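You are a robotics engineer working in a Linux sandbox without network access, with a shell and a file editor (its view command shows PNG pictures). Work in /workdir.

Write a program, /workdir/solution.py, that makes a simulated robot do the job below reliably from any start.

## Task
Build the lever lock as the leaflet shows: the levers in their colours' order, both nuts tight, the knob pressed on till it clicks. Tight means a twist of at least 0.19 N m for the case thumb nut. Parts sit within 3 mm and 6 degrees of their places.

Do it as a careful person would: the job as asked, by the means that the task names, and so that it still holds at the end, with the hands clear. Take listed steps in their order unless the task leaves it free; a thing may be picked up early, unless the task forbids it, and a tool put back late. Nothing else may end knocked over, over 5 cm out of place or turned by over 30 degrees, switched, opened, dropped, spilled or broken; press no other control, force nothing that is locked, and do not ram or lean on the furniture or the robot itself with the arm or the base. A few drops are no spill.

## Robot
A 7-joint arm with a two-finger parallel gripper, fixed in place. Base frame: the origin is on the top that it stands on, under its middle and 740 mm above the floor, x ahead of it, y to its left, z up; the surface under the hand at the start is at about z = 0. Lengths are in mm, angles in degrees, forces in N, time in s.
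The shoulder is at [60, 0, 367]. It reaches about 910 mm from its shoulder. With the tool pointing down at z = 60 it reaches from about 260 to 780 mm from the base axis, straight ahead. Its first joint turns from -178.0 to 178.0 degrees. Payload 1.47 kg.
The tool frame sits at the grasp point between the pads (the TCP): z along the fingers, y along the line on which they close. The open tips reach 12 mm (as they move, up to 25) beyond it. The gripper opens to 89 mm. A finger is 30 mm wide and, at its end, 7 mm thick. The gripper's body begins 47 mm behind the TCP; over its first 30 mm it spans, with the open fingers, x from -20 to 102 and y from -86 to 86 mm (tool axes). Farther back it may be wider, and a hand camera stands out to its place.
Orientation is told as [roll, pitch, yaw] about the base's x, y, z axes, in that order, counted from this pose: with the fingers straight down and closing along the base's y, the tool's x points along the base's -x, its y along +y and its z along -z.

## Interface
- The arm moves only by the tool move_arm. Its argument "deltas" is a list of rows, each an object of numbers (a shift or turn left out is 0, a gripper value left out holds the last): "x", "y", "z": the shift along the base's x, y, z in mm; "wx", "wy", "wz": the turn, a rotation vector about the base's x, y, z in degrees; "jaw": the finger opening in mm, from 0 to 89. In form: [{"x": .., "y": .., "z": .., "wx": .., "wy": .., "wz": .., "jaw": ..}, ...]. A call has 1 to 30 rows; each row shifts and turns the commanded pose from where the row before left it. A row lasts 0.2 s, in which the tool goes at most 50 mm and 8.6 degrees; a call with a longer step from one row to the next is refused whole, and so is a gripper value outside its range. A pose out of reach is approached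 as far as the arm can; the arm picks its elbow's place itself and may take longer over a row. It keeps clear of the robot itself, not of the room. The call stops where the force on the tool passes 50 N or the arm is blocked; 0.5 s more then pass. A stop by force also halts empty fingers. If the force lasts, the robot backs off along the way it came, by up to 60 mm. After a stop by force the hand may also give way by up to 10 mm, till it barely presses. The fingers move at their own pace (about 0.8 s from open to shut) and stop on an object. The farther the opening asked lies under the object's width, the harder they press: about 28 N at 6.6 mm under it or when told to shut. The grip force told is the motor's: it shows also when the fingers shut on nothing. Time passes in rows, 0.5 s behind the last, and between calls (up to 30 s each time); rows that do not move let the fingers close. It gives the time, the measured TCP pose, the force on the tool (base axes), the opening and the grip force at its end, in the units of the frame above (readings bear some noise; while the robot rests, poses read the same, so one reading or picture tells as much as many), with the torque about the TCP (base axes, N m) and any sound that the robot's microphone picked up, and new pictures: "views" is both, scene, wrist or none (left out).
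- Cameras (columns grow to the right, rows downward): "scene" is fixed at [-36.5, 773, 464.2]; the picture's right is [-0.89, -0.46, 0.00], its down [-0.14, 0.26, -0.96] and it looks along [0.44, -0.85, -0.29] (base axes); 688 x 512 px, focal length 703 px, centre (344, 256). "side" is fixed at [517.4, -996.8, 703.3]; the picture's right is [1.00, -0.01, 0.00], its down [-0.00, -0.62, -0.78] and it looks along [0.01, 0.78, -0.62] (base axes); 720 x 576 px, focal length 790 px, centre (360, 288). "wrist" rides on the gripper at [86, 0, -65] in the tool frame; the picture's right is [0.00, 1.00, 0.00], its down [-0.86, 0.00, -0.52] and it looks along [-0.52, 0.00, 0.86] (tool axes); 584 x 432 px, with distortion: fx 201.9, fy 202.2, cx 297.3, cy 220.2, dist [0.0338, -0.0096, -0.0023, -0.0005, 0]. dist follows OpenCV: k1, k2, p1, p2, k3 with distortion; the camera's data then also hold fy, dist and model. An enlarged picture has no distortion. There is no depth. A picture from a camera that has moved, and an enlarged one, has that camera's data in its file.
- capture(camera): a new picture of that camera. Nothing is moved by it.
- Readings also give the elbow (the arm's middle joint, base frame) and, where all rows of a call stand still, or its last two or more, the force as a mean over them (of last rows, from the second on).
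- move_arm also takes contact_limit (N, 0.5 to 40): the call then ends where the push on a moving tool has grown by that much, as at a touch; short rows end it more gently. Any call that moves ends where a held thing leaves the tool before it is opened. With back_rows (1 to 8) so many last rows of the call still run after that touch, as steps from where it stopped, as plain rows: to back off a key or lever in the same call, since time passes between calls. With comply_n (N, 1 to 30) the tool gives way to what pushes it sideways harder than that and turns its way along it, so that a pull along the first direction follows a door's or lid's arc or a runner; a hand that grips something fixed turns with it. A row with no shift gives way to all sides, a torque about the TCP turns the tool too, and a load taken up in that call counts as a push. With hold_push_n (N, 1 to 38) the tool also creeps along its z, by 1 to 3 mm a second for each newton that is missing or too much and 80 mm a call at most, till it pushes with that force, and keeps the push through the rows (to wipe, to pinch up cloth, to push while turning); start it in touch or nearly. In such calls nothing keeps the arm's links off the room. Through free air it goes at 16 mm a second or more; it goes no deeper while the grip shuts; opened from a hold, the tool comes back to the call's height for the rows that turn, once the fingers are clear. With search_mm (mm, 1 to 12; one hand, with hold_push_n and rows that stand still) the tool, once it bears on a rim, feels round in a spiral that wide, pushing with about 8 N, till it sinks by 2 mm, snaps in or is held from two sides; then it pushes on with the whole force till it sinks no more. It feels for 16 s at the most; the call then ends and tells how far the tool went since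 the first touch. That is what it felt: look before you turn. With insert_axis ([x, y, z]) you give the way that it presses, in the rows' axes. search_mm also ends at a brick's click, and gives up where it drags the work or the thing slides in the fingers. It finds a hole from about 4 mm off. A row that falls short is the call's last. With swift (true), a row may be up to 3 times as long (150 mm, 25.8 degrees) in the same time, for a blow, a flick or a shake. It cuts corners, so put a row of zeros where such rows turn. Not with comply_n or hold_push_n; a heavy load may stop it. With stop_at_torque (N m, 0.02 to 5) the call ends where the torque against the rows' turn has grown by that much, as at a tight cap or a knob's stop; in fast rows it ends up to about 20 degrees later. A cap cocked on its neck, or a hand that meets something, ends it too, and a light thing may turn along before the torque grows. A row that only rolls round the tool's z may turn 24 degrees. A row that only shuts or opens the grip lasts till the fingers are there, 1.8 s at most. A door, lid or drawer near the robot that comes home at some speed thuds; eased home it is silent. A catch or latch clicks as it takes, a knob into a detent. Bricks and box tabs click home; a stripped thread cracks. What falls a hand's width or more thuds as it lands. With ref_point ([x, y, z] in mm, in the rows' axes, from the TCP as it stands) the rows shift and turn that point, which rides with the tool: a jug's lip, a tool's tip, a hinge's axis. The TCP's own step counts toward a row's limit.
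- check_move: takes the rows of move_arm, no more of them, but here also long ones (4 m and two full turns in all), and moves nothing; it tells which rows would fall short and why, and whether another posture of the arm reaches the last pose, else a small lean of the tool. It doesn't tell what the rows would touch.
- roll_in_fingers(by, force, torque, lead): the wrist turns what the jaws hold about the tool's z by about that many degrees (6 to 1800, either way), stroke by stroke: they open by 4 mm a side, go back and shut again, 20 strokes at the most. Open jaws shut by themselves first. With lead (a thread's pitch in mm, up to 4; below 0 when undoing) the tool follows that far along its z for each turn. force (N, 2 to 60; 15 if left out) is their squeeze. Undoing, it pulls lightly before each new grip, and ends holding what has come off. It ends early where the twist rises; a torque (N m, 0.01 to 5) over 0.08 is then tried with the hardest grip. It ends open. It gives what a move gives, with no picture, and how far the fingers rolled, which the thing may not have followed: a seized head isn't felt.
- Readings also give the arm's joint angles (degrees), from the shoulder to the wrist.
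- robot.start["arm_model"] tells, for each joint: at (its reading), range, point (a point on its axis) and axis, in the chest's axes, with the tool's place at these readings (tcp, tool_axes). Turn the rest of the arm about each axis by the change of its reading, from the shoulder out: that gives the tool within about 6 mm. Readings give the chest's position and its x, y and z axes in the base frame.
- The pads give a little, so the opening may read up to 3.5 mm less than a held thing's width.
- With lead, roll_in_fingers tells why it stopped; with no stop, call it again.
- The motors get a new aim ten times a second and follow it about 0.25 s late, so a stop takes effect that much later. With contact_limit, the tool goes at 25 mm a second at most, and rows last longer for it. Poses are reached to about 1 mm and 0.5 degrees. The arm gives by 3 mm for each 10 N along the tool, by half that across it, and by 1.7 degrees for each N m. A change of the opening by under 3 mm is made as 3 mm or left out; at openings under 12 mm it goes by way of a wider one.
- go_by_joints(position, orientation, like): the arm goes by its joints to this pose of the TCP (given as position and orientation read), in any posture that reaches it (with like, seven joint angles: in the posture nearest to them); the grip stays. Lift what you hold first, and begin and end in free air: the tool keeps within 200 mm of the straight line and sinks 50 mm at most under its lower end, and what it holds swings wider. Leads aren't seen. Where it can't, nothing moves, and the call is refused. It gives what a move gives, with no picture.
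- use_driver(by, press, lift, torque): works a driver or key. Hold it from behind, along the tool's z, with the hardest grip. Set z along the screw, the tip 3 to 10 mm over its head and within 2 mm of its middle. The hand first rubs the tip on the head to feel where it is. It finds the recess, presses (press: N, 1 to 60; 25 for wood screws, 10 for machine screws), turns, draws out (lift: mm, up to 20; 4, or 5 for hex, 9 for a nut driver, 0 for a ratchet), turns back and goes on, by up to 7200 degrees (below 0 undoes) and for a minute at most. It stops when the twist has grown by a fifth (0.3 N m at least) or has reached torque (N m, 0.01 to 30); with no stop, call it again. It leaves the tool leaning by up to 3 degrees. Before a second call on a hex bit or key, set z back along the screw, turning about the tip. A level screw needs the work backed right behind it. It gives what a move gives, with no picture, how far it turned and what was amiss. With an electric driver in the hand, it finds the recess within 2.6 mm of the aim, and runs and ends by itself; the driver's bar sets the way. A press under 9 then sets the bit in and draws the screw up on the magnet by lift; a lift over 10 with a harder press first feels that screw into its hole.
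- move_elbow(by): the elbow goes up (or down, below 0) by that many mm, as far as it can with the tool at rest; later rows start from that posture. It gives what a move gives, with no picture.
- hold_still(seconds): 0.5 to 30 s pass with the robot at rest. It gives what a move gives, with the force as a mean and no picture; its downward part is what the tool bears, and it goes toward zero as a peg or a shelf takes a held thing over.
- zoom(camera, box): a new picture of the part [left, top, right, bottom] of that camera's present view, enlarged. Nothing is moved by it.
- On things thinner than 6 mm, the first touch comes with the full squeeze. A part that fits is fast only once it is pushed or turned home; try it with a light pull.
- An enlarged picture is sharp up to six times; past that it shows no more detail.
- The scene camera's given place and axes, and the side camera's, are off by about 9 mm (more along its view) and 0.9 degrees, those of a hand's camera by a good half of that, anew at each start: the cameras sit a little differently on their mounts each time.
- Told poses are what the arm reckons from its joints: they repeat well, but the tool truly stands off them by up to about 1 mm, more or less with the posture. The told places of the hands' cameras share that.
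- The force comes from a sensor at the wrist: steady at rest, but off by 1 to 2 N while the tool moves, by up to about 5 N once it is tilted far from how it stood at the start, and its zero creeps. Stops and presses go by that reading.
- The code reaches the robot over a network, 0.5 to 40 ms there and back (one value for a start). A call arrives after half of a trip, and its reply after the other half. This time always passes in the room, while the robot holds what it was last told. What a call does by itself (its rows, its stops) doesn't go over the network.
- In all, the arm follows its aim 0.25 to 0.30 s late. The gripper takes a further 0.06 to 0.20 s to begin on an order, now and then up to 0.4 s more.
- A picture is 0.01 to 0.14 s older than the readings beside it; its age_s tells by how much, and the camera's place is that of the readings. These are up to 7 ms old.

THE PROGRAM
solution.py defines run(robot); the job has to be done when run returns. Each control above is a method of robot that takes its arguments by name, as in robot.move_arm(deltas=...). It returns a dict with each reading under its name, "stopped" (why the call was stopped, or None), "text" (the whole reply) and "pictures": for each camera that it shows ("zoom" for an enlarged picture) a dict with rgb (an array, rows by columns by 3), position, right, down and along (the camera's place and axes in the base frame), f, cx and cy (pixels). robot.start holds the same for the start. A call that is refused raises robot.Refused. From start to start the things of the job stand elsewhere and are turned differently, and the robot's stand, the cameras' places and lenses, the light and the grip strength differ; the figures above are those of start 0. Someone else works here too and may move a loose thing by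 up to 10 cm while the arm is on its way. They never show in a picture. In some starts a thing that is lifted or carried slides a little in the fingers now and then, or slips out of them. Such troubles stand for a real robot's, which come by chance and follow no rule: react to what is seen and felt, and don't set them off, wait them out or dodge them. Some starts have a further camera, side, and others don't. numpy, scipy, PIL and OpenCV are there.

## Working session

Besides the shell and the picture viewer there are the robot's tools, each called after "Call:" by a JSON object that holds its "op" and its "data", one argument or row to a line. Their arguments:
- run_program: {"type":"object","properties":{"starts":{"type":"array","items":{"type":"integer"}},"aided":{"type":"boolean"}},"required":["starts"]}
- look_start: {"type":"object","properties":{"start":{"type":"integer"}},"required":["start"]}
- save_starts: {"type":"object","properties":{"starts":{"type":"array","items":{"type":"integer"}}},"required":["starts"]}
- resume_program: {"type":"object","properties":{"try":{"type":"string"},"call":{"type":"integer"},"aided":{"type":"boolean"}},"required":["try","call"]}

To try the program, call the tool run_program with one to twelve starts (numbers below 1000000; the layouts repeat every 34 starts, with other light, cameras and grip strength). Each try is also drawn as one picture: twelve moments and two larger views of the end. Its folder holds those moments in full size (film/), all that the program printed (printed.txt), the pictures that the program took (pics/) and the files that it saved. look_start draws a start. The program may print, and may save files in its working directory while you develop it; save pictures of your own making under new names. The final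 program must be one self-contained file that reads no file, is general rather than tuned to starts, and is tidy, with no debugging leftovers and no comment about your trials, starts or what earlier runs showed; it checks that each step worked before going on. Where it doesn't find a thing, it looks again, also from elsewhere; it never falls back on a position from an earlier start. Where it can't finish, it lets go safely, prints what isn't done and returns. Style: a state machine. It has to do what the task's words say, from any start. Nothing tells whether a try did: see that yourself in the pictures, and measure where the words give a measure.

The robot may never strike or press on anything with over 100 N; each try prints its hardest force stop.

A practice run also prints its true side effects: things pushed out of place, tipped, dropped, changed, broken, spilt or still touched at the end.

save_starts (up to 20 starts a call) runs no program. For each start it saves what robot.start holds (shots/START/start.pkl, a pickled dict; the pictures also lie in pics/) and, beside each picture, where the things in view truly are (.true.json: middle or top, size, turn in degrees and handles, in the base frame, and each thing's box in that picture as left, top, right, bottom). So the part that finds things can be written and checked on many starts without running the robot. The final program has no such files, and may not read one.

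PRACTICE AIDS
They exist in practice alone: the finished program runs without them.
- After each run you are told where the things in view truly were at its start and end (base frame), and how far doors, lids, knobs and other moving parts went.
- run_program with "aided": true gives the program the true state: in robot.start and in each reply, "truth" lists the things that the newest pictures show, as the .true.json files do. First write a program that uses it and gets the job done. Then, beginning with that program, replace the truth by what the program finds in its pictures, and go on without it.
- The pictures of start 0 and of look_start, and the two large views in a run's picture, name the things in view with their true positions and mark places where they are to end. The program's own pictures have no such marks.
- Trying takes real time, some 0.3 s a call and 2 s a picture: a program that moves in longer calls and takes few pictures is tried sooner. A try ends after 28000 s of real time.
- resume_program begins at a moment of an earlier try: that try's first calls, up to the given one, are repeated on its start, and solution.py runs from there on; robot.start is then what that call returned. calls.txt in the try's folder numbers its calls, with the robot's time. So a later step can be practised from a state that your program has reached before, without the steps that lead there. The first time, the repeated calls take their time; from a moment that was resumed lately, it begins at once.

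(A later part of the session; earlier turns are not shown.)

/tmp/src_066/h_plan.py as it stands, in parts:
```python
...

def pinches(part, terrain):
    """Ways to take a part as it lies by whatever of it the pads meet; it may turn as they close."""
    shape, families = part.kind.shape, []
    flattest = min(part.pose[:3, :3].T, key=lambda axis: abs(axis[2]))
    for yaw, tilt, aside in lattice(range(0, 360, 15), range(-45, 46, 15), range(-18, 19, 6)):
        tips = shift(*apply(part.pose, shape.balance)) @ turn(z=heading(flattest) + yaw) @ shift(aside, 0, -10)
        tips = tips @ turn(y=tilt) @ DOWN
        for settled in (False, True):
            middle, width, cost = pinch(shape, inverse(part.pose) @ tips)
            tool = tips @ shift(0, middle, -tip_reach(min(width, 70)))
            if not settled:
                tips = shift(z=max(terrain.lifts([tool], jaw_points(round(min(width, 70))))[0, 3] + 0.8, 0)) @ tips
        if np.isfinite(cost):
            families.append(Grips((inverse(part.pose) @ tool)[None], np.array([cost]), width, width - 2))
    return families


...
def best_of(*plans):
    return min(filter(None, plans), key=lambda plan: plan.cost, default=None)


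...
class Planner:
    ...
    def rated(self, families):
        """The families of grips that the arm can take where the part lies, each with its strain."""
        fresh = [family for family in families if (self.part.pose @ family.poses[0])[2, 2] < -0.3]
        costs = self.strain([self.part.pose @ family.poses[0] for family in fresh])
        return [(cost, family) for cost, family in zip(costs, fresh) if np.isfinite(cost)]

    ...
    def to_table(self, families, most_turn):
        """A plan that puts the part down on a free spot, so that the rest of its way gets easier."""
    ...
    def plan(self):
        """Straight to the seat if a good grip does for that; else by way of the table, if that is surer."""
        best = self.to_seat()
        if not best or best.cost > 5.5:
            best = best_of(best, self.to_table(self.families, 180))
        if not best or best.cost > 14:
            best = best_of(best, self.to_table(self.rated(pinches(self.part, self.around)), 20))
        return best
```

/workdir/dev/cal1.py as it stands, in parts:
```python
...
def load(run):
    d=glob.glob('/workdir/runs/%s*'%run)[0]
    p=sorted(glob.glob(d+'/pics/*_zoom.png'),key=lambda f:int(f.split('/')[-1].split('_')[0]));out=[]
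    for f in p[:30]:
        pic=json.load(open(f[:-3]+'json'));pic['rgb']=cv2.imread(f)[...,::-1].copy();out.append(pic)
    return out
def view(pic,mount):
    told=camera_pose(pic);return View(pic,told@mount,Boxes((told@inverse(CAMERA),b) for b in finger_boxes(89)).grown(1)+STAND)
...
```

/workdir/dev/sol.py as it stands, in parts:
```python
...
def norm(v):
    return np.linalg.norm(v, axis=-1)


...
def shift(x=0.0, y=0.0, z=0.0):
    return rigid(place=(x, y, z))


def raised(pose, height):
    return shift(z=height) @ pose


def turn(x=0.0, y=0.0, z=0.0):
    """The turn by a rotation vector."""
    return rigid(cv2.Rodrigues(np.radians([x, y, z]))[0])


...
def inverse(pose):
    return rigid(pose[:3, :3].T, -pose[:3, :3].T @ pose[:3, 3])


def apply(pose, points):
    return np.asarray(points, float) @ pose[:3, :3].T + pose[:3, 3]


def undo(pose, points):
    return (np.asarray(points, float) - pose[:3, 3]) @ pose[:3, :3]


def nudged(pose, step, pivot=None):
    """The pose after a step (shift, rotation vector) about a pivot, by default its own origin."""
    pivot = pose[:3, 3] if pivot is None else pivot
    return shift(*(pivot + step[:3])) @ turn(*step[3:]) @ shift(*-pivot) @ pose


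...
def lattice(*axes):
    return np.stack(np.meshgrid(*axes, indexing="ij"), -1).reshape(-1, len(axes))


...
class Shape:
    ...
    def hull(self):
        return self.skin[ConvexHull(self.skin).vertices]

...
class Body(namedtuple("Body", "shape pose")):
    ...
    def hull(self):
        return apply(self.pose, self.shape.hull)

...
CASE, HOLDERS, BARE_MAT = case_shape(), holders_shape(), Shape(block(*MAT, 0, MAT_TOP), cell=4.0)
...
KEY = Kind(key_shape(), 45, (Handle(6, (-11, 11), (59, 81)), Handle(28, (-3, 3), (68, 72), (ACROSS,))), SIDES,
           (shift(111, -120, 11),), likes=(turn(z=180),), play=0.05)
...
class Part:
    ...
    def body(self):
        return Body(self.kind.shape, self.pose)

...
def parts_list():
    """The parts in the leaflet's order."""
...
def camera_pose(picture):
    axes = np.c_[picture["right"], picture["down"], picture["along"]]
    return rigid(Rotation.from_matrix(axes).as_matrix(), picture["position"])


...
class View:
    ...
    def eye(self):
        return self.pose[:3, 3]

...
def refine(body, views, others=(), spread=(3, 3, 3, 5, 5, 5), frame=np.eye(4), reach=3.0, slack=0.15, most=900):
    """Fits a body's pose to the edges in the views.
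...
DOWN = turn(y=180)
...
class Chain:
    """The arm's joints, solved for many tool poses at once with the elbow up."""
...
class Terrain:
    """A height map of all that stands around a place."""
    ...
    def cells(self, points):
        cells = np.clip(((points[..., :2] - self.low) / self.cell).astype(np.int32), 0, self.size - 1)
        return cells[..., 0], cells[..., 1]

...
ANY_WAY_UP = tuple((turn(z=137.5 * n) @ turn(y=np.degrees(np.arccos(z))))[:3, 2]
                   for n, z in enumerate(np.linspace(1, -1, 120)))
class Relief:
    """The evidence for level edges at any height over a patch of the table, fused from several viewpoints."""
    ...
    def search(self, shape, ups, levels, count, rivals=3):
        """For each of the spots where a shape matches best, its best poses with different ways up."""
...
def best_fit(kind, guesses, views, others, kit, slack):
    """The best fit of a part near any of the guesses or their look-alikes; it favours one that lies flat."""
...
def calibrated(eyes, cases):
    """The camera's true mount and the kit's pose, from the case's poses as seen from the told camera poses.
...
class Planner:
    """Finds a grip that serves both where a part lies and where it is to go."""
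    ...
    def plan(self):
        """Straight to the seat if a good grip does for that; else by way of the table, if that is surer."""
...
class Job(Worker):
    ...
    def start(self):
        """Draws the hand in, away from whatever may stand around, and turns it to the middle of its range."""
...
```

View /workdir/dev/s.png

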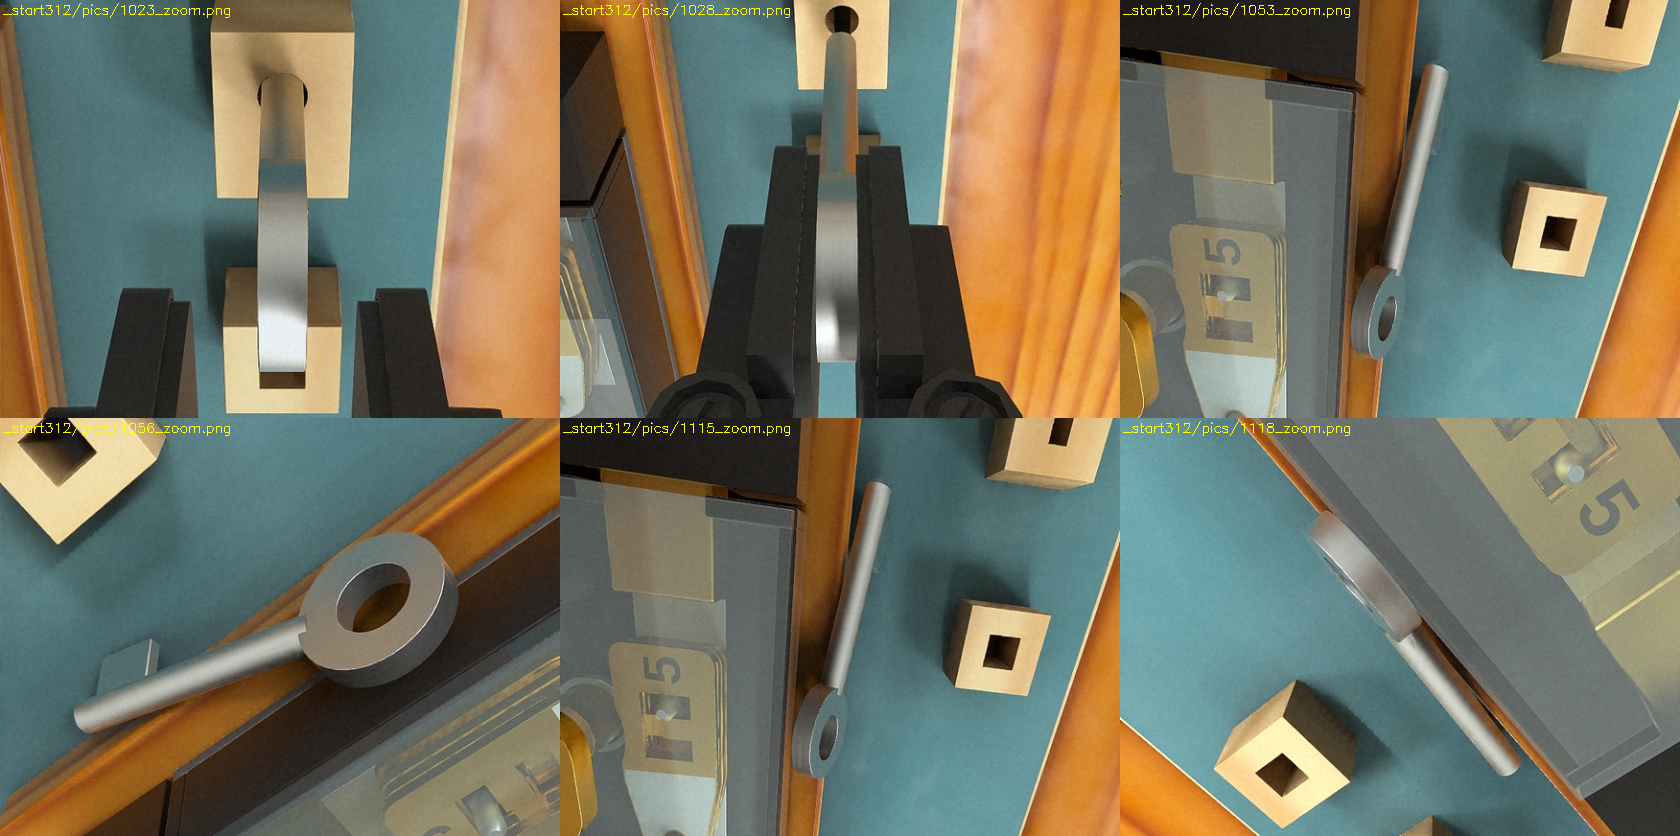

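```bash
cd /workdir; ls -t dev/*.py | head -40 | tr '\n' ' '; echo; cat dev/mkstate.py; cat dev/t_cal.py; grep -l "Planner" dev/*.py | grep -v sol.py; nproc
```

```text
dev/zc.py dev/sol.py dev/t_stop.py dev/cal4.py dev/lev.py dev/cal3.py dev/cal2.py dev/cal1.py dev/p9.py dev/t_cal.py dev/mkstate.py dev/t_drop2.py dev/z4.py dev/z3.py dev/sol_old.py dev/z2.py dev/z1.py dev/y8.py dev/y7.py dev/y6.py dev/y5.py dev/y4.py dev/y3.py dev/y2.py dev/y1.py dev/q8.py dev/q7.py dev/q6.py dev/t_log.py dev/t_drop.py dev/q5.py dev/q4.py dev/q3.py dev/q2.py dev/q1.py dev/p7.py dev/l1.py dev/p6.py dev/p5.py dev/f9.py 
# mkstate.py RUN x y yaw call:ndone ... : fake states.pkl/log.txt for a plain run from its calibration pictures
import sys,pickle,glob,json
sys.path.insert(0,'/workdir/dev')
from sol import *
d=glob.glob('/workdir/runs/%s*'%sys.argv[1])[0];kit=shift(*map(float,sys.argv[2:4]))@turn(z=float(sys.argv[4]))
C=[l.split() for l in open(d+'/calls.txt')];z=[int(c[0]) for c in C if c[-1]=='zoom']
p=sorted(glob.glob(d+'/pics/*_zoom.png'),key=lambda f:int(f.split('/')[-1].split('_')[0]))
mount=np.eye(4);eyes=[];cases=[]
for f in p[6:14]:
    pic=json.load(open(f[:-3]+'json'));pic['rgb']=cv2.imread(f)[...,::-1].copy();told=camera_pose(pic)
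    view=View(pic,told@mount,Boxes((told@inverse(CAMERA),b) for b in finger_boxes(89)).grown(1)+STAND)
    fit=max((refine(Body(CASE,kit),[view],spread=(6,6,6,1,1,1),reach=r,most=2000) for r in(2,5,12)),key=lambda f:f.score)
    if fit.score>.3:
        eyes.append(told);cases.append(told@inverse(view.pose)@fit.pose);mount,kit,miss=calibrated(eyes,cases)
print(len(eyes),miss,kit[:3,3],heading(kit[:3,0]))
P=parts_list();S={};log=''
for a in sys.argv[5:]:
    c,n=map(int,a.split(':'));poses=[(kit@q.seat if i<=n else kit@q.kind.homes[0] if q.kind.homes else None,i<n) for i,q in enumerate(P)]
    S[c]=pickle.dumps((c,kit,mount,poses,1));log+='#%d t%d\n'%(c,float(C[c-1][1]))
pickle.dump(S,open(d+'/states.pkl','wb'));open(d+'/log.txt','w').write(log)
# ---- development tail (after t_log.py): FAST=1 marks the next part fast on resuming
_np=Job.next_part;CAL=[]
def next_part(s):
    if not CAL:
        CAL.append(1);next(p for p in s.parts if not p.done).fast=bool(globals().get('FAST'))
    return _np(s)
Job.next_part=next_part
dev/a_.py
dev/m2.py
dev/p1.py
dev/p2.py
dev/p4.py
dev/p5.py
dev/p6.py
dev/p9.py
dev/sol_old.py
dev/t4.py
2
```

```bash
cd /workdir; sed -n '/^class Shape/,$p' src/b_solids.py; sed -n 1,30p src/c_models.py
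```

```text
class Shape:
    """A rigid body made of solids. It tells which of its edges a camera sees and what it hides."""

    def __init__(self, *solids, clear=(), cell=0.5):
        self.solids, self.opaque, self.cell = (*solids, *clear), solids, cell
        self.rims = np.vstack([lift(s.rims, s.trust) for s in self.solids if s.trust])

    @cached_property
    def edges(self):
        """The solids' edges, less those where two solids join flush."""
        e = np.vstack([lift(s.edges, s.trust) for s in self.solids if s.trust])
        a, b = e[:, 6:9], e[:, 9:12]
        beside_a, beside_b, beyond = (np.any([s.depth(e[:, :3] + 0.4 * way) > 0 for s in self.solids], 0)
                                      for way in (a - b, b - a, a + b))
        return e[(beside_a == beside_b) | beyond | (e[:, 12] == 0)]

    @cached_property
    def skin(self):
        return np.vstack([s.skin(2.0) for s in self.solids])

    @cached_property
    def fine_skin(self):
        return np.float32(np.vstack([s.skin(0.7) for s in self.solids]))

    @cached_property
    def hull(self):
        return self.skin[ConvexHull(self.skin).vertices]

    @cached_property
    def middle(self):
        return (self.hull.min(0) + self.hull.max(0)) / 2

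    @cached_property
    def half(self):
        return self.hull.max(0) - self.middle

    @cached_property
    def radius(self):
        return norm(self.hull - self.middle).max()

    @cached_property
    def core(self):
        """Voxels that lie well inside the body, its clear solids aside."""
        low = self.middle - self.half
        core = np.zeros((2 * self.half / self.cell).astype(int) + 1, bool)
        for solid in self.opaque:
            skin = solid.skin(2.0)
            first, last = ((skin.min(0) - low) / self.cell).astype(int), ((skin.max(0) - low) / self.cell).astype(int)
            last = np.minimum(last, np.array(core.shape) - 1)
            sheet = lattice(*(np.arange(first[i], last[i] + 1) for i in range(2)))
            for k in range(first[2], last[2] + 1):
                inside = solid.depth(low + (lift(sheet, k) + 0.5) * self.cell) > 0.9 * self.cell
                core[sheet[inside, 0], sheet[inside, 1], k] = True
        return core

    @cached_property
    def marrow(self):
        """Points spread evenly through the body."""
        points = self.middle + self.half * np.random.default_rng(0).uniform(-1, 1, (60000, 3))
        return points[self.holds(points)][:6000].copy()

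    @cached_property
    def balance(self):
        return self.marrow.mean(0)

    def standing(self, up):
        """The pose in which the body stands over the origin with this direction up."""
        pose = aligning(up + 1e-4 * EY, EZ) @ shift(*-self.middle)
        return raised(pose, -apply(pose, self.hull)[:, 2].min())

    def settled(self, up):
        """The direction that ends pointing up if the body is let go on a level top with this one up."""
        ring = Lathe.spokes(1) * 0.03 + EZ
        while True:
            trials = np.vstack([up, unit(ring @ aligning(EZ, up + 1e-6 * EX)[:3, :3].T)])
            best = ((self.balance - self.hull) @ trials.T).max(0).argmin()
            if best == 0:
                return up
            up = trials[best]

    def holds(self, points):
        cells = np.floor((points - self.middle + self.half) / self.cell).astype(int)
        kept = np.clip(cells, 0, np.array(self.core.shape) - 1)
        return self.core[kept[..., 0], kept[..., 1], kept[..., 2]] & (kept == cells).all(-1)

    def hide(self, points, eye):
        near, far = slab(points - self.middle, eye - self.middle, self.half)
        hidden = np.zeros(len(points), bool)
        rays = np.flatnonzero(far > near)
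        if len(rays):
            way = eye - points[rays]
            count = int(((far - near)[rays] * norm(way)).max() / (2.5 * self.cell)) + 2
            at = near[rays, None] + (far - near)[rays, None] * np.linspace(0, 1, count)
            hidden[rays] = self.holds(points[rays, None] + at[..., None] * way[:, None]).any(1)
        return hidden

    def contour(self, eye, most=None):
        """Points on the creases and rims that face the eye, their directions and their weights."""
        e = self.edges
        ray = eye - e[:, :3]
        a, b = np.sum(ray * e[:, 6:9], 1) > 0, np.sum(ray * e[:, 9:12], 1) > 0
        e = e[(a != b) | (a & (e[:, 12] > 0))]
        points, along, weight = [e[:, :3]], [e[:, 3:6]], [e[:, 13]]
        x, y, radius, z, outward, upward, trust = self.rims.T
        off = np.maximum(np.hypot(eye[0] - x, eye[1] - y), 1e-6)
        cosine = (outward * radius + upward * (z - eye[2])) / (outward * off)
        ok = np.abs(cosine) < 1
        for side in (1, -1):
            angle = (np.arctan2(eye[1] - y, eye[0] - x) + side * np.arccos(np.clip(cosine, -1, 1)))[ok]
            out = np.c_[np.cos(angle), np.sin(angle)]
            points.append(lift(np.c_[x, y][ok] + out * radius[ok, None], z[ok]))
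            along.append(unit(np.cross(lift(out * outward[ok, None], upward[ok]), eye - points[-1])))
            weight.append(trust[ok])
        points, along, weight = np.vstack(points), np.vstack(along), np.concatenate(weight)
        weight = weight * norm(np.cross(along, unit(eye - points)))
        keep = np.flatnonzero(weight > 0.1)
        if most and len(keep) > most:
            keep = keep[np.linspace(0, len(keep) - 1, most).astype(int)]
        keep = keep[~self.hide(points[keep], eye)]
        return points[keep], along[keep], weight[keep]


class Body(namedtuple("Body", "shape pose")):
    def hide(self, points, eye):
        return self.shape.hide(undo(self.pose, points), undo(self.pose, eye))

    @property
    def middle(self):
        return apply(self.pose, self.shape.middle)

    @property
    def hull(self):
        return apply(self.pose, self.shape.hull)

    @property
    def foot(self):
        """The height of its lowest point."""
        return self.hull[:, 2].min()

    def overlap(self, other):
        """How much of one of two bodies lies inside the other, as a share."""
        if norm(self.middle - other.middle) > self.shape.radius + other.shape.radius:
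            return 0.0
        return max(a.shape.holds(undo(a.pose, apply(b.pose, b.shape.marrow[:800]))).mean()
                   for a, b in ((self, other), (other, self)))

    def clashes(self, other):
        return self.overlap(other) > 0.03


# ----------------------------------------------------------------------------------------------- the kit
# The kit's frame has its origin on the table under the middle of the case. The bolts point along its x.

MAT_TOP, BASE_TOP, FLOOR, WALL_TOP, STUD_TOP = 11.0, 29.0, 33.0, 61.0, 75.0
MAT = (-302, 336, -153, 144)
LEAFLET_FOOT, LEAFLET_LEAN = 176, 24
SHELF_FRONT, SHELF_BOTTOM = 170, 668        # the shelf on the wall behind the leaflet
PIVOT, SPINDLE_AXIS, KEY_AXIS, STUDS = (-20, -24), (-42, 34), (14, 4), ((52, 5), (-58, -30))
ON_EDGE = turn(x=90)


def keyhole(x, y, radius, slot, end):
    angle = np.degrees(np.arcsin(slot / radius))
    return arc(x, y, radius, angle - 180, 180 - angle) + [(end, y + slot), (end, y - slot)]


def case_shape():
    x, y = 71.5, 54.5
    walls = [(75, -38), (x, -38), (x, -y), (-x, -y), (-x, y), (x, y), (x, 45), (75, 45),
             (75, 58), (-75, 58), (-75, -58), (75, -58)]
    post = [(0, FLOOR), (5, FLOOR), (5, WALL_TOP), (3, WALL_TOP), (3, STUD_TOP - 2), (2, STUD_TOP), (0, STUD_TOP)]
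    guides = ((-12.7, 25.8), (-12.7, 42.2), (-49.3, 14), (-34.7, 14))
    return Shape(Prism(walls, FLOOR, WALL_TOP), block(x, 75, -10, 23, FLOOR, WALL_TOP),
                 block(-75, 75, -58, 58, BASE_TOP, FLOOR, 0.3), block(-87, 119, -68.5, 68.5, MAT_TOP, BASE_TOP, 0.2),
                 tube(*SPINDLE_AXIS, 10.5, 12.85, FLOOR, 37.8), tube(*KEY_AXIS, 9.6, 11.9, FLOOR, 36.8),
                 block(4.4, 8.9, 2.65, 5.35, FLOOR, 36.8), pin(*PIVOT, 3, FLOOR, 60.6, 1.5, 2.6),
                 *(pin(*at, 2.5, FLOOR, 45.1, 1.3, 2) for at in guides), *(Lathe(post, *at) for at in STUDS),
                 *(pin(100, side, 3, BASE_TOP, 59, 1.5, 3) for side in (-30, 30)))
```

```bash
cd /workdir; cat dev/p9.py; echo ------; cat dev/p6.py; echo -----; cat dev/p5.py | head -50; sed -n '/^def key_shape/,/^@dataclass/p' src/c_models.py | head -30
```

```text
import pickle,time,sys
from sol import *
d='../runs/055_start176/';S=pickle.load(open(d+'states.pkl','rb'));st=pickle.load(open(d+'start.pkl','rb'))
for c in sorted(S):
    _,kit,mount,P,_=pickle.loads(S[c])
    if sum(x[1] for x in P)==6: break
parts=parts_list()
for p,(q,dn) in zip(parts,P): p.pose=q
chain=Chain(st);chain.kit=kit;f=parts[6];base=pickle.load(open(d+'F30.pkl','rb'))[3][0]
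others=[Body(CASE,kit),Body(HOLDERS,kit)]+[p.body for p in parts if p is not f]
rng=np.random.default_rng(0)
for i in range(5):
    s=rng.normal(size=6)*(.7,.7,.8,2,2,2)*(i>0);f.pose=nudged(base,s,apply(base,f.kind.shape.middle));t=time.time()
    pl=Planner(chain,kit,others,f);o=pl.plan()
    if o is None: f.pose=raised(f.pose,sunk(f.body,kit));pl=Planner(chain,kit,others,f);o=pl.plan();print("raised",end="")
    print(np.round(s,1),'foot %.1f'%f.body.foot,len(pl.families),o and (round(o.cost,1),round(o.width,1)),'%.1fs'%(time.time()-t))
------
from p2 import *
import p2
rng=np.random.default_rng(1)
for n in range(5):
    chain,kit,parts,p=scene(rng.choice(RUNS),'red');sh=p.kind.shape
    while True:
        up=sh.settled(unit(rng.normal(size=3)));c=apply(kit,(rng.uniform(-300,410),rng.uniform(-300,140),0));r=norm((c-SHOULDER)[:2])
        Q=turn(z=rng.uniform(0,360))@aligning(up,EZ)@shift(*-sh.middle);Q=shift(*c)@shift(z=-apply(Q,sh.hull)[:,2].min())@Q
        T=Terrain(kit,others(kit,parts,p),c);h=T.heights[T.cells(apply(Q,sh.skin))]
        if 230<r<815 and np.ptp(h)<.5 and h.max()<12 and T.lifts([Q],sh.skin)[0,-3]<12: break
p.pose=shift(z=h.max()-c[2])@Q
w=W(kit,parts);pl=Planner(chain,kit,w.bodies(p),p);a=pl.plan();print(show(a,p),undo(kit,a.target[:3,3]).round(1))
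print('outlook',pl.outlook(np.array([a.target]),Terrain(kit,w.bodies(p),a.target[:3,3])))
p.pose=at_rest(Body(sh,a.target));print(p.pose.round(3),a.target.round(3))
pl=Planner(chain,kit,w.bodies(p),p)
rests,risks=pl.falls;good=UPS[rests][:,2]>.9
for cost,f in pl.families:
    g=pl.pickable(f)[0];L=int(angle_between((p.pose@f.poses[0])[:3,2],-EZ))
    if L>35:
        t=np.where(good,(table_costs(sh,g).T+g.costs).min(1)+risks+cost,np.inf) if len(g.poses) else np.array([np.inf])
        print(L,round(cost,1),len(f.poses),len(g.poses),t.min().round(1))
-----
from p2 import *
chain,kit,parts,p=scene('021_start2','red');sh=p.kind.shape
w=W(kit,parts);c=apply(kit,(-100,-220,0));p.pose=shift(*c)@shift(z=1.5)@FLIP@shift(*-sh.middle)
pl=Planner(chain,kit,w.bodies(p),p)
for c,_ in list(pl.free_spots()):
  print('spot',undo(kit,c).round(1),'r',norm((c-SHOULDER)[:2]).round())
  for yaw in range(0,360,30):
    Q=turn(z=yaw)@FLIP@shift(*-sh.middle);p.pose=shift(*c)@shift(z=1.5)@Q
    pl=Planner(chain,kit,w.bodies(p),p)
    rests,risks=pl.falls
    good=UPS[rests][:,2]>.9
    best=[]
    for cost,f in pl.families:
        g=pl.pickable(f)[0]
        if len(g.poses):
            t=(table_costs(sh,g).T+g.costs).min(1)+risks+cost
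            t=np.where(good,t,np.inf)
            if np.isfinite(t.min()): best.append((round(t.min(),1),round(cost,1),int(angle_between((p.pose@f.poses[0])[:3,2],-EZ)),UPS[t.argmin()].round(2).tolist()))
    print(yaw,polar(p.pose@DOWN)[3].round(),str(sorted(best)[:2]).replace('np.float64',''),'outlook',pl.outlook([p.pose]).round(1))
def key_shape():
    return Shape(Lathe([(0, 0), (2.3, 0), (3.55, 2), (3.55, 57), (0, 57)]), block(-13.5, -3, -1.5, 1.5, 5, 19),
                 Prism(arc(0, 70, 14), -3, 3, [arc(0, 70, 6.5)], frame=ON_EDGE))


CASE, HOLDERS, BARE_MAT = case_shape(), holders_shape(), Shape(block(*MAT, 0, MAT_TOP), cell=4.0)


@dataclass(eq=False)
```

```bash
cd /workdir/dev; cat > drops.py <<'E'
# drops.py: quasi-static rest poses of parts dropped near the case -> drops.pkl
import pickle,time,sys
from sol import *
st=pickle.load(open('../runs/065_start176/start.pkl','rb'))
KITS=[shift(444.5,-211)@turn(z=-45),shift(462.6,214.6),shift(551,-176)@turn(z=-45),shift(480.6,-105.4)@turn(z=-45)]
def scene(k,n):
    kit=KITS[k];P=parts_list();chain=Chain(st);chain.kit=kit
    for i,p in enumerate(P):
        if i<n: p.pose=kit@p.seat
        elif i>n and p.kind.homes: p.pose=kit@p.kind.homes[min(i-1,len(p.kind.homes)-1)]
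    others=[Body(CASE,kit),Body(HOLDERS,kit)]+[p.body for p in P if p.pose is not None]
    return chain,kit,others,P[n]
def rest(sh,T,pose,rng):
    skin=np.float32(sh.skin)
    def fall(Q):
        p=apply(Q,skin);return raised(Q,(T.heights[T.cells(p)]-p[:,2]).max())
    pose=fall(pose)
    for it in range(2500):
        c=apply(pose,sh.balance);a=rng.choice([.3,1,3]);piv=apply(pose,sh.hull[rng.integers(len(sh.hull))])
        s=rng.normal(size=6)*a*(.25,.25,0,1.5,1.5,.7);Q=fall(nudged(pose,s,piv));d=apply(Q,sh.balance)-c
        if -d[2]>.04*norm(d[:2])+1e-3 and d[2]>-6-3*a: pose=Q
        elif d[2]<-6-3*a: pose=Q
    return pose
if __name__=='__main__':
    rng=np.random.default_rng(5);out=[]
    for n in (0,2,4,6,7,8,9,10,11,13,14,15):
        for j in range(24):
            k=j%4;chain,kit,others,p=scene(k,n);sh=p.kind.shape
            c=apply(kit,(rng.uniform(-115,145),rng.uniform(-105,100),150));T=Terrain(kit,others,c,140)
            o=kit@turn(z=rng.uniform(0,360))@turn(*rng.normal(size=3)*(12 if j%3==0 else 60))
            o[:3,3]=0;q=rest(sh,T,shift(*c)@o@shift(*-sh.middle),rng);out.append((k,n,q))
        print(n,flush=True)
    pickle.dump(out,open('drops.pkl','wb'))
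E
cat > nog.py <<'E'
# nog.py PART_OF_TWO OUT [only failures of FILE]
from drops import *
D=pickle.load(open('drops.pkl','rb'));R={}
only=[i for f in sys.argv[3:] for i,r in pickle.load(open(f,'rb')).items() if r[0] is None] or range(len(D))
for i in sorted(only)[int(sys.argv[1])::2]:
    k,n,q=D[i];chain,kit,others,p=scene(k,n);p.pose=q;t=time.time()
    o=Planner(chain,kit,others,p).plan();R[i]=(o and tuple(o),time.time()-t)
    print(i,p.name,np.round(undo(kit,p.body.middle)).astype(int).tolist(),'up',np.round(q[2,:3],1).tolist(),o and ('%.1f'%o.cost,o.seating),'%.0fs'%(time.time()-t),flush=True)
    pickle.dump(R,open(sys.argv[2],'wb'))
E
time python3 drops.py | tr '\n' ' '; (OMP_NUM_THREADS=1 OPENBLAS_NUM_THREADS=1 python3 nog.py 0 nog0.pkl > nog0.txt 2>&1 &) ; (OMP_NUM_THREADS=1 OPENBLAS_NUM_THREADS=1 python3 nog.py 1 nog1.pkl > nog1.txt 2>&1 &) ; sleep 240; wc -l nog0.txt nog1.txt; tail -3 nog0.txt
```

```text
0 2 4 6 7 8 9 10 11 13 14 15   144 nog0.txt
  144 nog1.txt
  288 total
282 key [-1, -101, 15] up [0.0, -1.0, 0.0] ('20.2', False) 1s
284 key [-76, 98, 15] up [0.0, -1.0, 0.0] None 1s
286 key [-120, 12, 23] up [0.1, 1.0, 0.2] ('19.4', False) 2s
real	1m21.188s
user	1m53.943s
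sys	0m0.966s
```

```bash
cd /workdir/dev; cat nog0.txt nog1.txt | sort -n | grep None | sed 's/ None.*//' | column -c 200; cat nog?.txt | grep -c None
```

```text
40bash: column: command not found
```

```bash
cd /workdir/dev; cat nog0.txt nog1.txt | sort -n | grep None | sed 's/ None.*//; s/, /,/g' | paste - - 
```

```text
1 dead bolt [86,-86,24] up [-0.0,-1.0,0.0]	24 yellow lever [18,96,13] up [0.0,-0.0,1.0]
26 yellow lever [49,22,45] up [0.0,0.8,-0.6]	30 yellow lever [36,18,37] up [-0.1,0.0,1.0]
31 yellow lever [44,-87,13] up [0.0,0.0,-1.0]	33 yellow lever [2,-21,42] up [-0.0,0.0,1.0]
35 yellow lever [114,-84,13] up [-0.0,0.0,1.0]	36 yellow lever [-29,-9,42] up [0.0,-0.5,0.8]
40 yellow lever [-24,88,13] up [0.0,0.0,1.0]	49 blue lever [-48,-5,38] up [0.0,0.2,-1.0]
59 blue lever [-49,-8,42] up [0.0,0.5,0.9]	63 blue lever [62,-87,13] up [-0.0,-0.0,1.0]
65 blue lever [136,31,13] up [0.0,-0.0,1.0]	67 blue lever [125,83,13] up [0.0,-0.0,-1.0]
71 blue lever [-105,-66,13] up [0.0,-0.0,1.0]	103 curtain [85,43,38] up [-1.0,0.1,-0.0]
106 curtain [58,25,42] up [-1.0,0.2,-0.0]	112 curtain [47,-45,56] up [-0.9,0.4,-0.1]
131 latch bolt [94,79,20] up [-0.0,-0.0,1.0]	172 cover [162,-72,52] up [-0.6,0.0,-0.8]
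173 cover [-125,3,34] up [0.0,-0.4,-0.9]	175 cover [40,-108,68] up [-0.0,-1.0,-0.1]
178 cover [170,-32,20] up [0.0,-0.1,-1.0]	184 cover [-87,33,47] up [0.0,-0.7,-0.7]
187 cover [125,106,29] up [0.0,-0.5,-0.9]	188 cover [93,-103,61] up [0.0,0.9,-0.5]
190 cover [140,90,36] up [-0.2,-0.4,-0.9]	191 cover [156,-75,41] up [0.0,-0.6,-0.8]
229 spindle [21,-100,16] up [0.0,1.0,0.0]	233 spindle [112,-100,17] up [-0.6,0.8,0.0]
237 spindle [29,-86,16] up [-1.0,-0.1,0.0]	265 key [129,-66,15] up [-0.0,1.0,-0.0]
266 key [33,-90,15] up [0.0,-1.0,-0.0]	267 key [-45,81,15] up [0.0,1.0,0.0]
269 key [83,-91,15] up [0.0,-1.0,0.0]	273 key [19,-89,15] up [0.0,1.0,0.0]
276 key [-107,-3,15] up [-0.0,-1.0,-0.0]	279 key [-1,-90,15] up [0.0,1.0,-0.0]
284 key [-76,98,15] up [0.0,-1.0,0.0]	287 key [64,83,15] up [0.0,-1.0,-0.0]
```

```bash
cd /workdir; dev/E <<'E'
sub('src/h_plan.py','def pinches(part, terrain):','def pinches(part, terrain, leans):',
'''    for yaw, tilt, aside in lattice(range(0, 360, 15), range(-45, 46, 15), range(-18, 19, 6)):''',
'''    for yaw, tilt, aside, lean in lattice(range(0, 360, 15), range(-45, 46, 15), range(-18, 19, 6), leans):''',
'tips = tips @ turn(y=tilt) @ DOWN','tips = tips @ turn(x=lean) @ turn(y=tilt) @ DOWN',
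'''            best = best_of(best, self.to_table(self.rated(pinches(self.part, self.around)), 20))
        return best''','''            best = best_of(best, self.to_table(self.rated(pinches(self.part, self.around, (0,))), 20))
        return best or self.to_table(self.rated(pinches(self.part, self.around, (-25, -12, 12, 25))), 30)''')
E
python3 dev/build.py; cd dev; cat > k312.py <<'E'
from drops import *
import json,glob
from cal1 import view,load
d='/workdir/runs/066_start312'
pics=load('066_start312');kit=shift(444.5,-211)@turn(z=-45);mount=np.eye(4);eyes=[];cases=[]
for pic in pics[6:16]:
    v=view(pic,mount);told=camera_pose(pic)
    fit=max((refine(Body(CASE,kit),[v],spread=(6,6,6,1,1,1),reach=q,most=2000) for q in(2,5,12)),key=lambda f:f.score)
    eyes.append(told);cases.append(told@inverse(v.pose)@fit.pose);mount,kit,miss=calibrated(eyes,cases)
print(miss.round(2))
def ld(n):
    p=json.load(open(d+'/pics/%d_zoom.json'%n));p['rgb']=cv2.imread(d+'/pics/%d_zoom.png'%n)[...,::-1].copy();return view(p,mount)
vs=[ld(n) for n in(1053,1056,1118)];KITS[0]=kit;chain,kit,others,p=scene(0,15)
rel=Relief([[v] for v in vs],(10,-110),(80,-40),kit);g=next(rel.search(KEY.shape,ANY_WAY_UP,(11,22),1,5))
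f=best_fit(KEY,g,vs,others,kit,.2);p.pose=f.pose;print(f.score,p.body.middle,undo(kit,p.body.middle),p.pose[2,:3])
D=pickle.load(open('drops.pkl','rb'))[:288];D.append((0,15,shift(444.5,-211)@turn(z=-45)@inverse(kit)@p.pose));pickle.dump(D,open('drops.pkl','wb'))
R=pickle.load(open('nog0.pkl','rb'));R[288]=(None,0);pickle.dump(R,open('nog0.pkl','wb'))
E
python3 k312.py; export OMP_NUM_THREADS=1 OPENBLAS_NUM_THREADS=1; python3 nog.py 0 nogb0.pkl nog0.pkl nog1.pkl > nogb0.txt 2>&1 & python3 nog.py 1 nogb1.pkl nog0.pkl nog1.pkl > nogb1.txt 2>&1; wait; cat nogb?.txt | sort -n | sed 's/, /,/g' | paste - -
```

```text
2490 lines
[0.24 0.2  0.17 0.22 0.17 0.24 0.14 0.17 0.21 0.13]
0.5288831599622508 [ 425.96625008 -291.68068401   33.95065958] [ 44.6093879  -71.42412041  34.07851997] [ 0.88072362 -0.37107636  0.29432675]
1 dead bolt [86,-86,24] up [-0.0,-1.0,0.0] ('31.8',False) 4s	24 yellow lever [18,96,13] up [0.0,-0.0,1.0] None 3s
26 yellow lever [49,22,45] up [0.0,0.8,-0.6] None 3s	30 yellow lever [36,18,37] up [-0.1,0.0,1.0] None 3s
31 yellow lever [44,-87,13] up [0.0,0.0,-1.0] None 3s	33 yellow lever [2,-21,42] up [-0.0,0.0,1.0] None 3s
35 yellow lever [114,-84,13] up [-0.0,0.0,1.0] None 3s	36 yellow lever [-29,-9,42] up [0.0,-0.5,0.8] None 3s
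40 yellow lever [-24,88,13] up [0.0,0.0,1.0] None 3s	49 blue lever [-48,-5,38] up [0.0,0.2,-1.0] None 3s
59 blue lever [-49,-8,42] up [0.0,0.5,0.9] None 3s	63 blue lever [62,-87,13] up [-0.0,-0.0,1.0] None 3s
65 blue lever [136,31,13] up [0.0,-0.0,1.0] None 3s	67 blue lever [125,83,13] up [0.0,-0.0,-1.0] None 3s
71 blue lever [-105,-66,13] up [0.0,-0.0,1.0] None 3s	103 curtain [85,43,38] up [-1.0,0.1,-0.0] None 4s
106 curtain [58,25,42] up [-1.0,0.2,-0.0] None 4s	112 curtain [47,-45,56] up [-0.9,0.4,-0.1] ('21.1',False) 5s
131 latch bolt [94,79,20] up [-0.0,-0.0,1.0] None 4s	172 cover [162,-72,52] up [-0.6,0.0,-0.8] None 5s
173 cover [-125,3,34] up [0.0,-0.4,-0.9] None 5s	175 cover [40,-108,68] up [-0.0,-1.0,-0.1] None 5s
178 cover [170,-32,20] up [0.0,-0.1,-1.0] None 5s	184 cover [-87,33,47] up [0.0,-0.7,-0.7] None 5s
187 cover [125,106,29] up [0.0,-0.5,-0.9] None 4s	188 cover [93,-103,61] up [0.0,0.9,-0.5] ('93.7',False) 6s
190 cover [140,90,36] up [-0.2,-0.4,-0.9] None 4s	191 cover [156,-75,41] up [0.0,-0.6,-0.8] None 5s
229 spindle [21,-100,16] up [0.0,1.0,0.0] None 4s	233 spindle [112,-100,17] up [-0.6,0.8,0.0] None 4s
237 spindle [29,-86,16] up [-1.0,-0.1,0.0] None 4s	265 key [129,-66,15] up [-0.0,1.0,-0.0] None 3s
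266 key [33,-90,15] up [0.0,-1.0,-0.0] None 3s	267 key [-45,81,15] up [0.0,1.0,0.0] None 3s
269 key [83,-91,15] up [0.0,-1.0,0.0] None 3s	273 key [19,-89,15] up [0.0,1.0,0.0] None 3s
276 key [-107,-3,15] up [-0.0,-1.0,-0.0] None 3s	279 key [-1,-90,15] up [0.0,1.0,-0.0] None 3s
284 key [-76,98,15] up [0.0,-1.0,0.0] None 3s	287 key [64,83,15] up [0.0,-1.0,-0.0] None 3s
288 key [45,-71,34] up [0.9,-0.4,0.3] None 3s	
```

```bash
cd /workdir; wc -l src/*.py; diff -r src /tmp/src_066
```

```text
   155 src/a_head.py
   277 src/b_solids.py
   223 src/c_models.py
   170 src/d_vision.py
   247 src/e_arm.py
    56 src/f_world.py
   328 src/g_find.py
   311 src/h_plan.py
   219 src/i_work.py
   504 src/j_job.py
  2490 total
diff -r src/h_plan.py /tmp/src_066/h_plan.py
58c58
< def pinches(part, terrain, leans):
---
> def pinches(part, terrain):
62c62
<     for yaw, tilt, aside, lean in lattice(range(0, 360, 15), range(-45, 46, 15), range(-18, 19, 6), leans):
---
>     for yaw, tilt, aside in lattice(range(0, 360, 15), range(-45, 46, 15), range(-18, 19, 6)):
64c64
<         tips = tips @ turn(x=lean) @ turn(y=tilt) @ DOWN
---
>         tips = tips @ turn(y=tilt) @ DOWN
310,311c310,311
<             best = best_of(best, self.to_table(self.rated(pinches(self.part, self.around, (0,))), 20))
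<         return best or self.to_table(self.rated(pinches(self.part, self.around, (-25, -12, 12, 25))), 30)
---
>             best = best_of(best, self.to_table(self.rated(pinches(self.part, self.around)), 20))
>         return best
```

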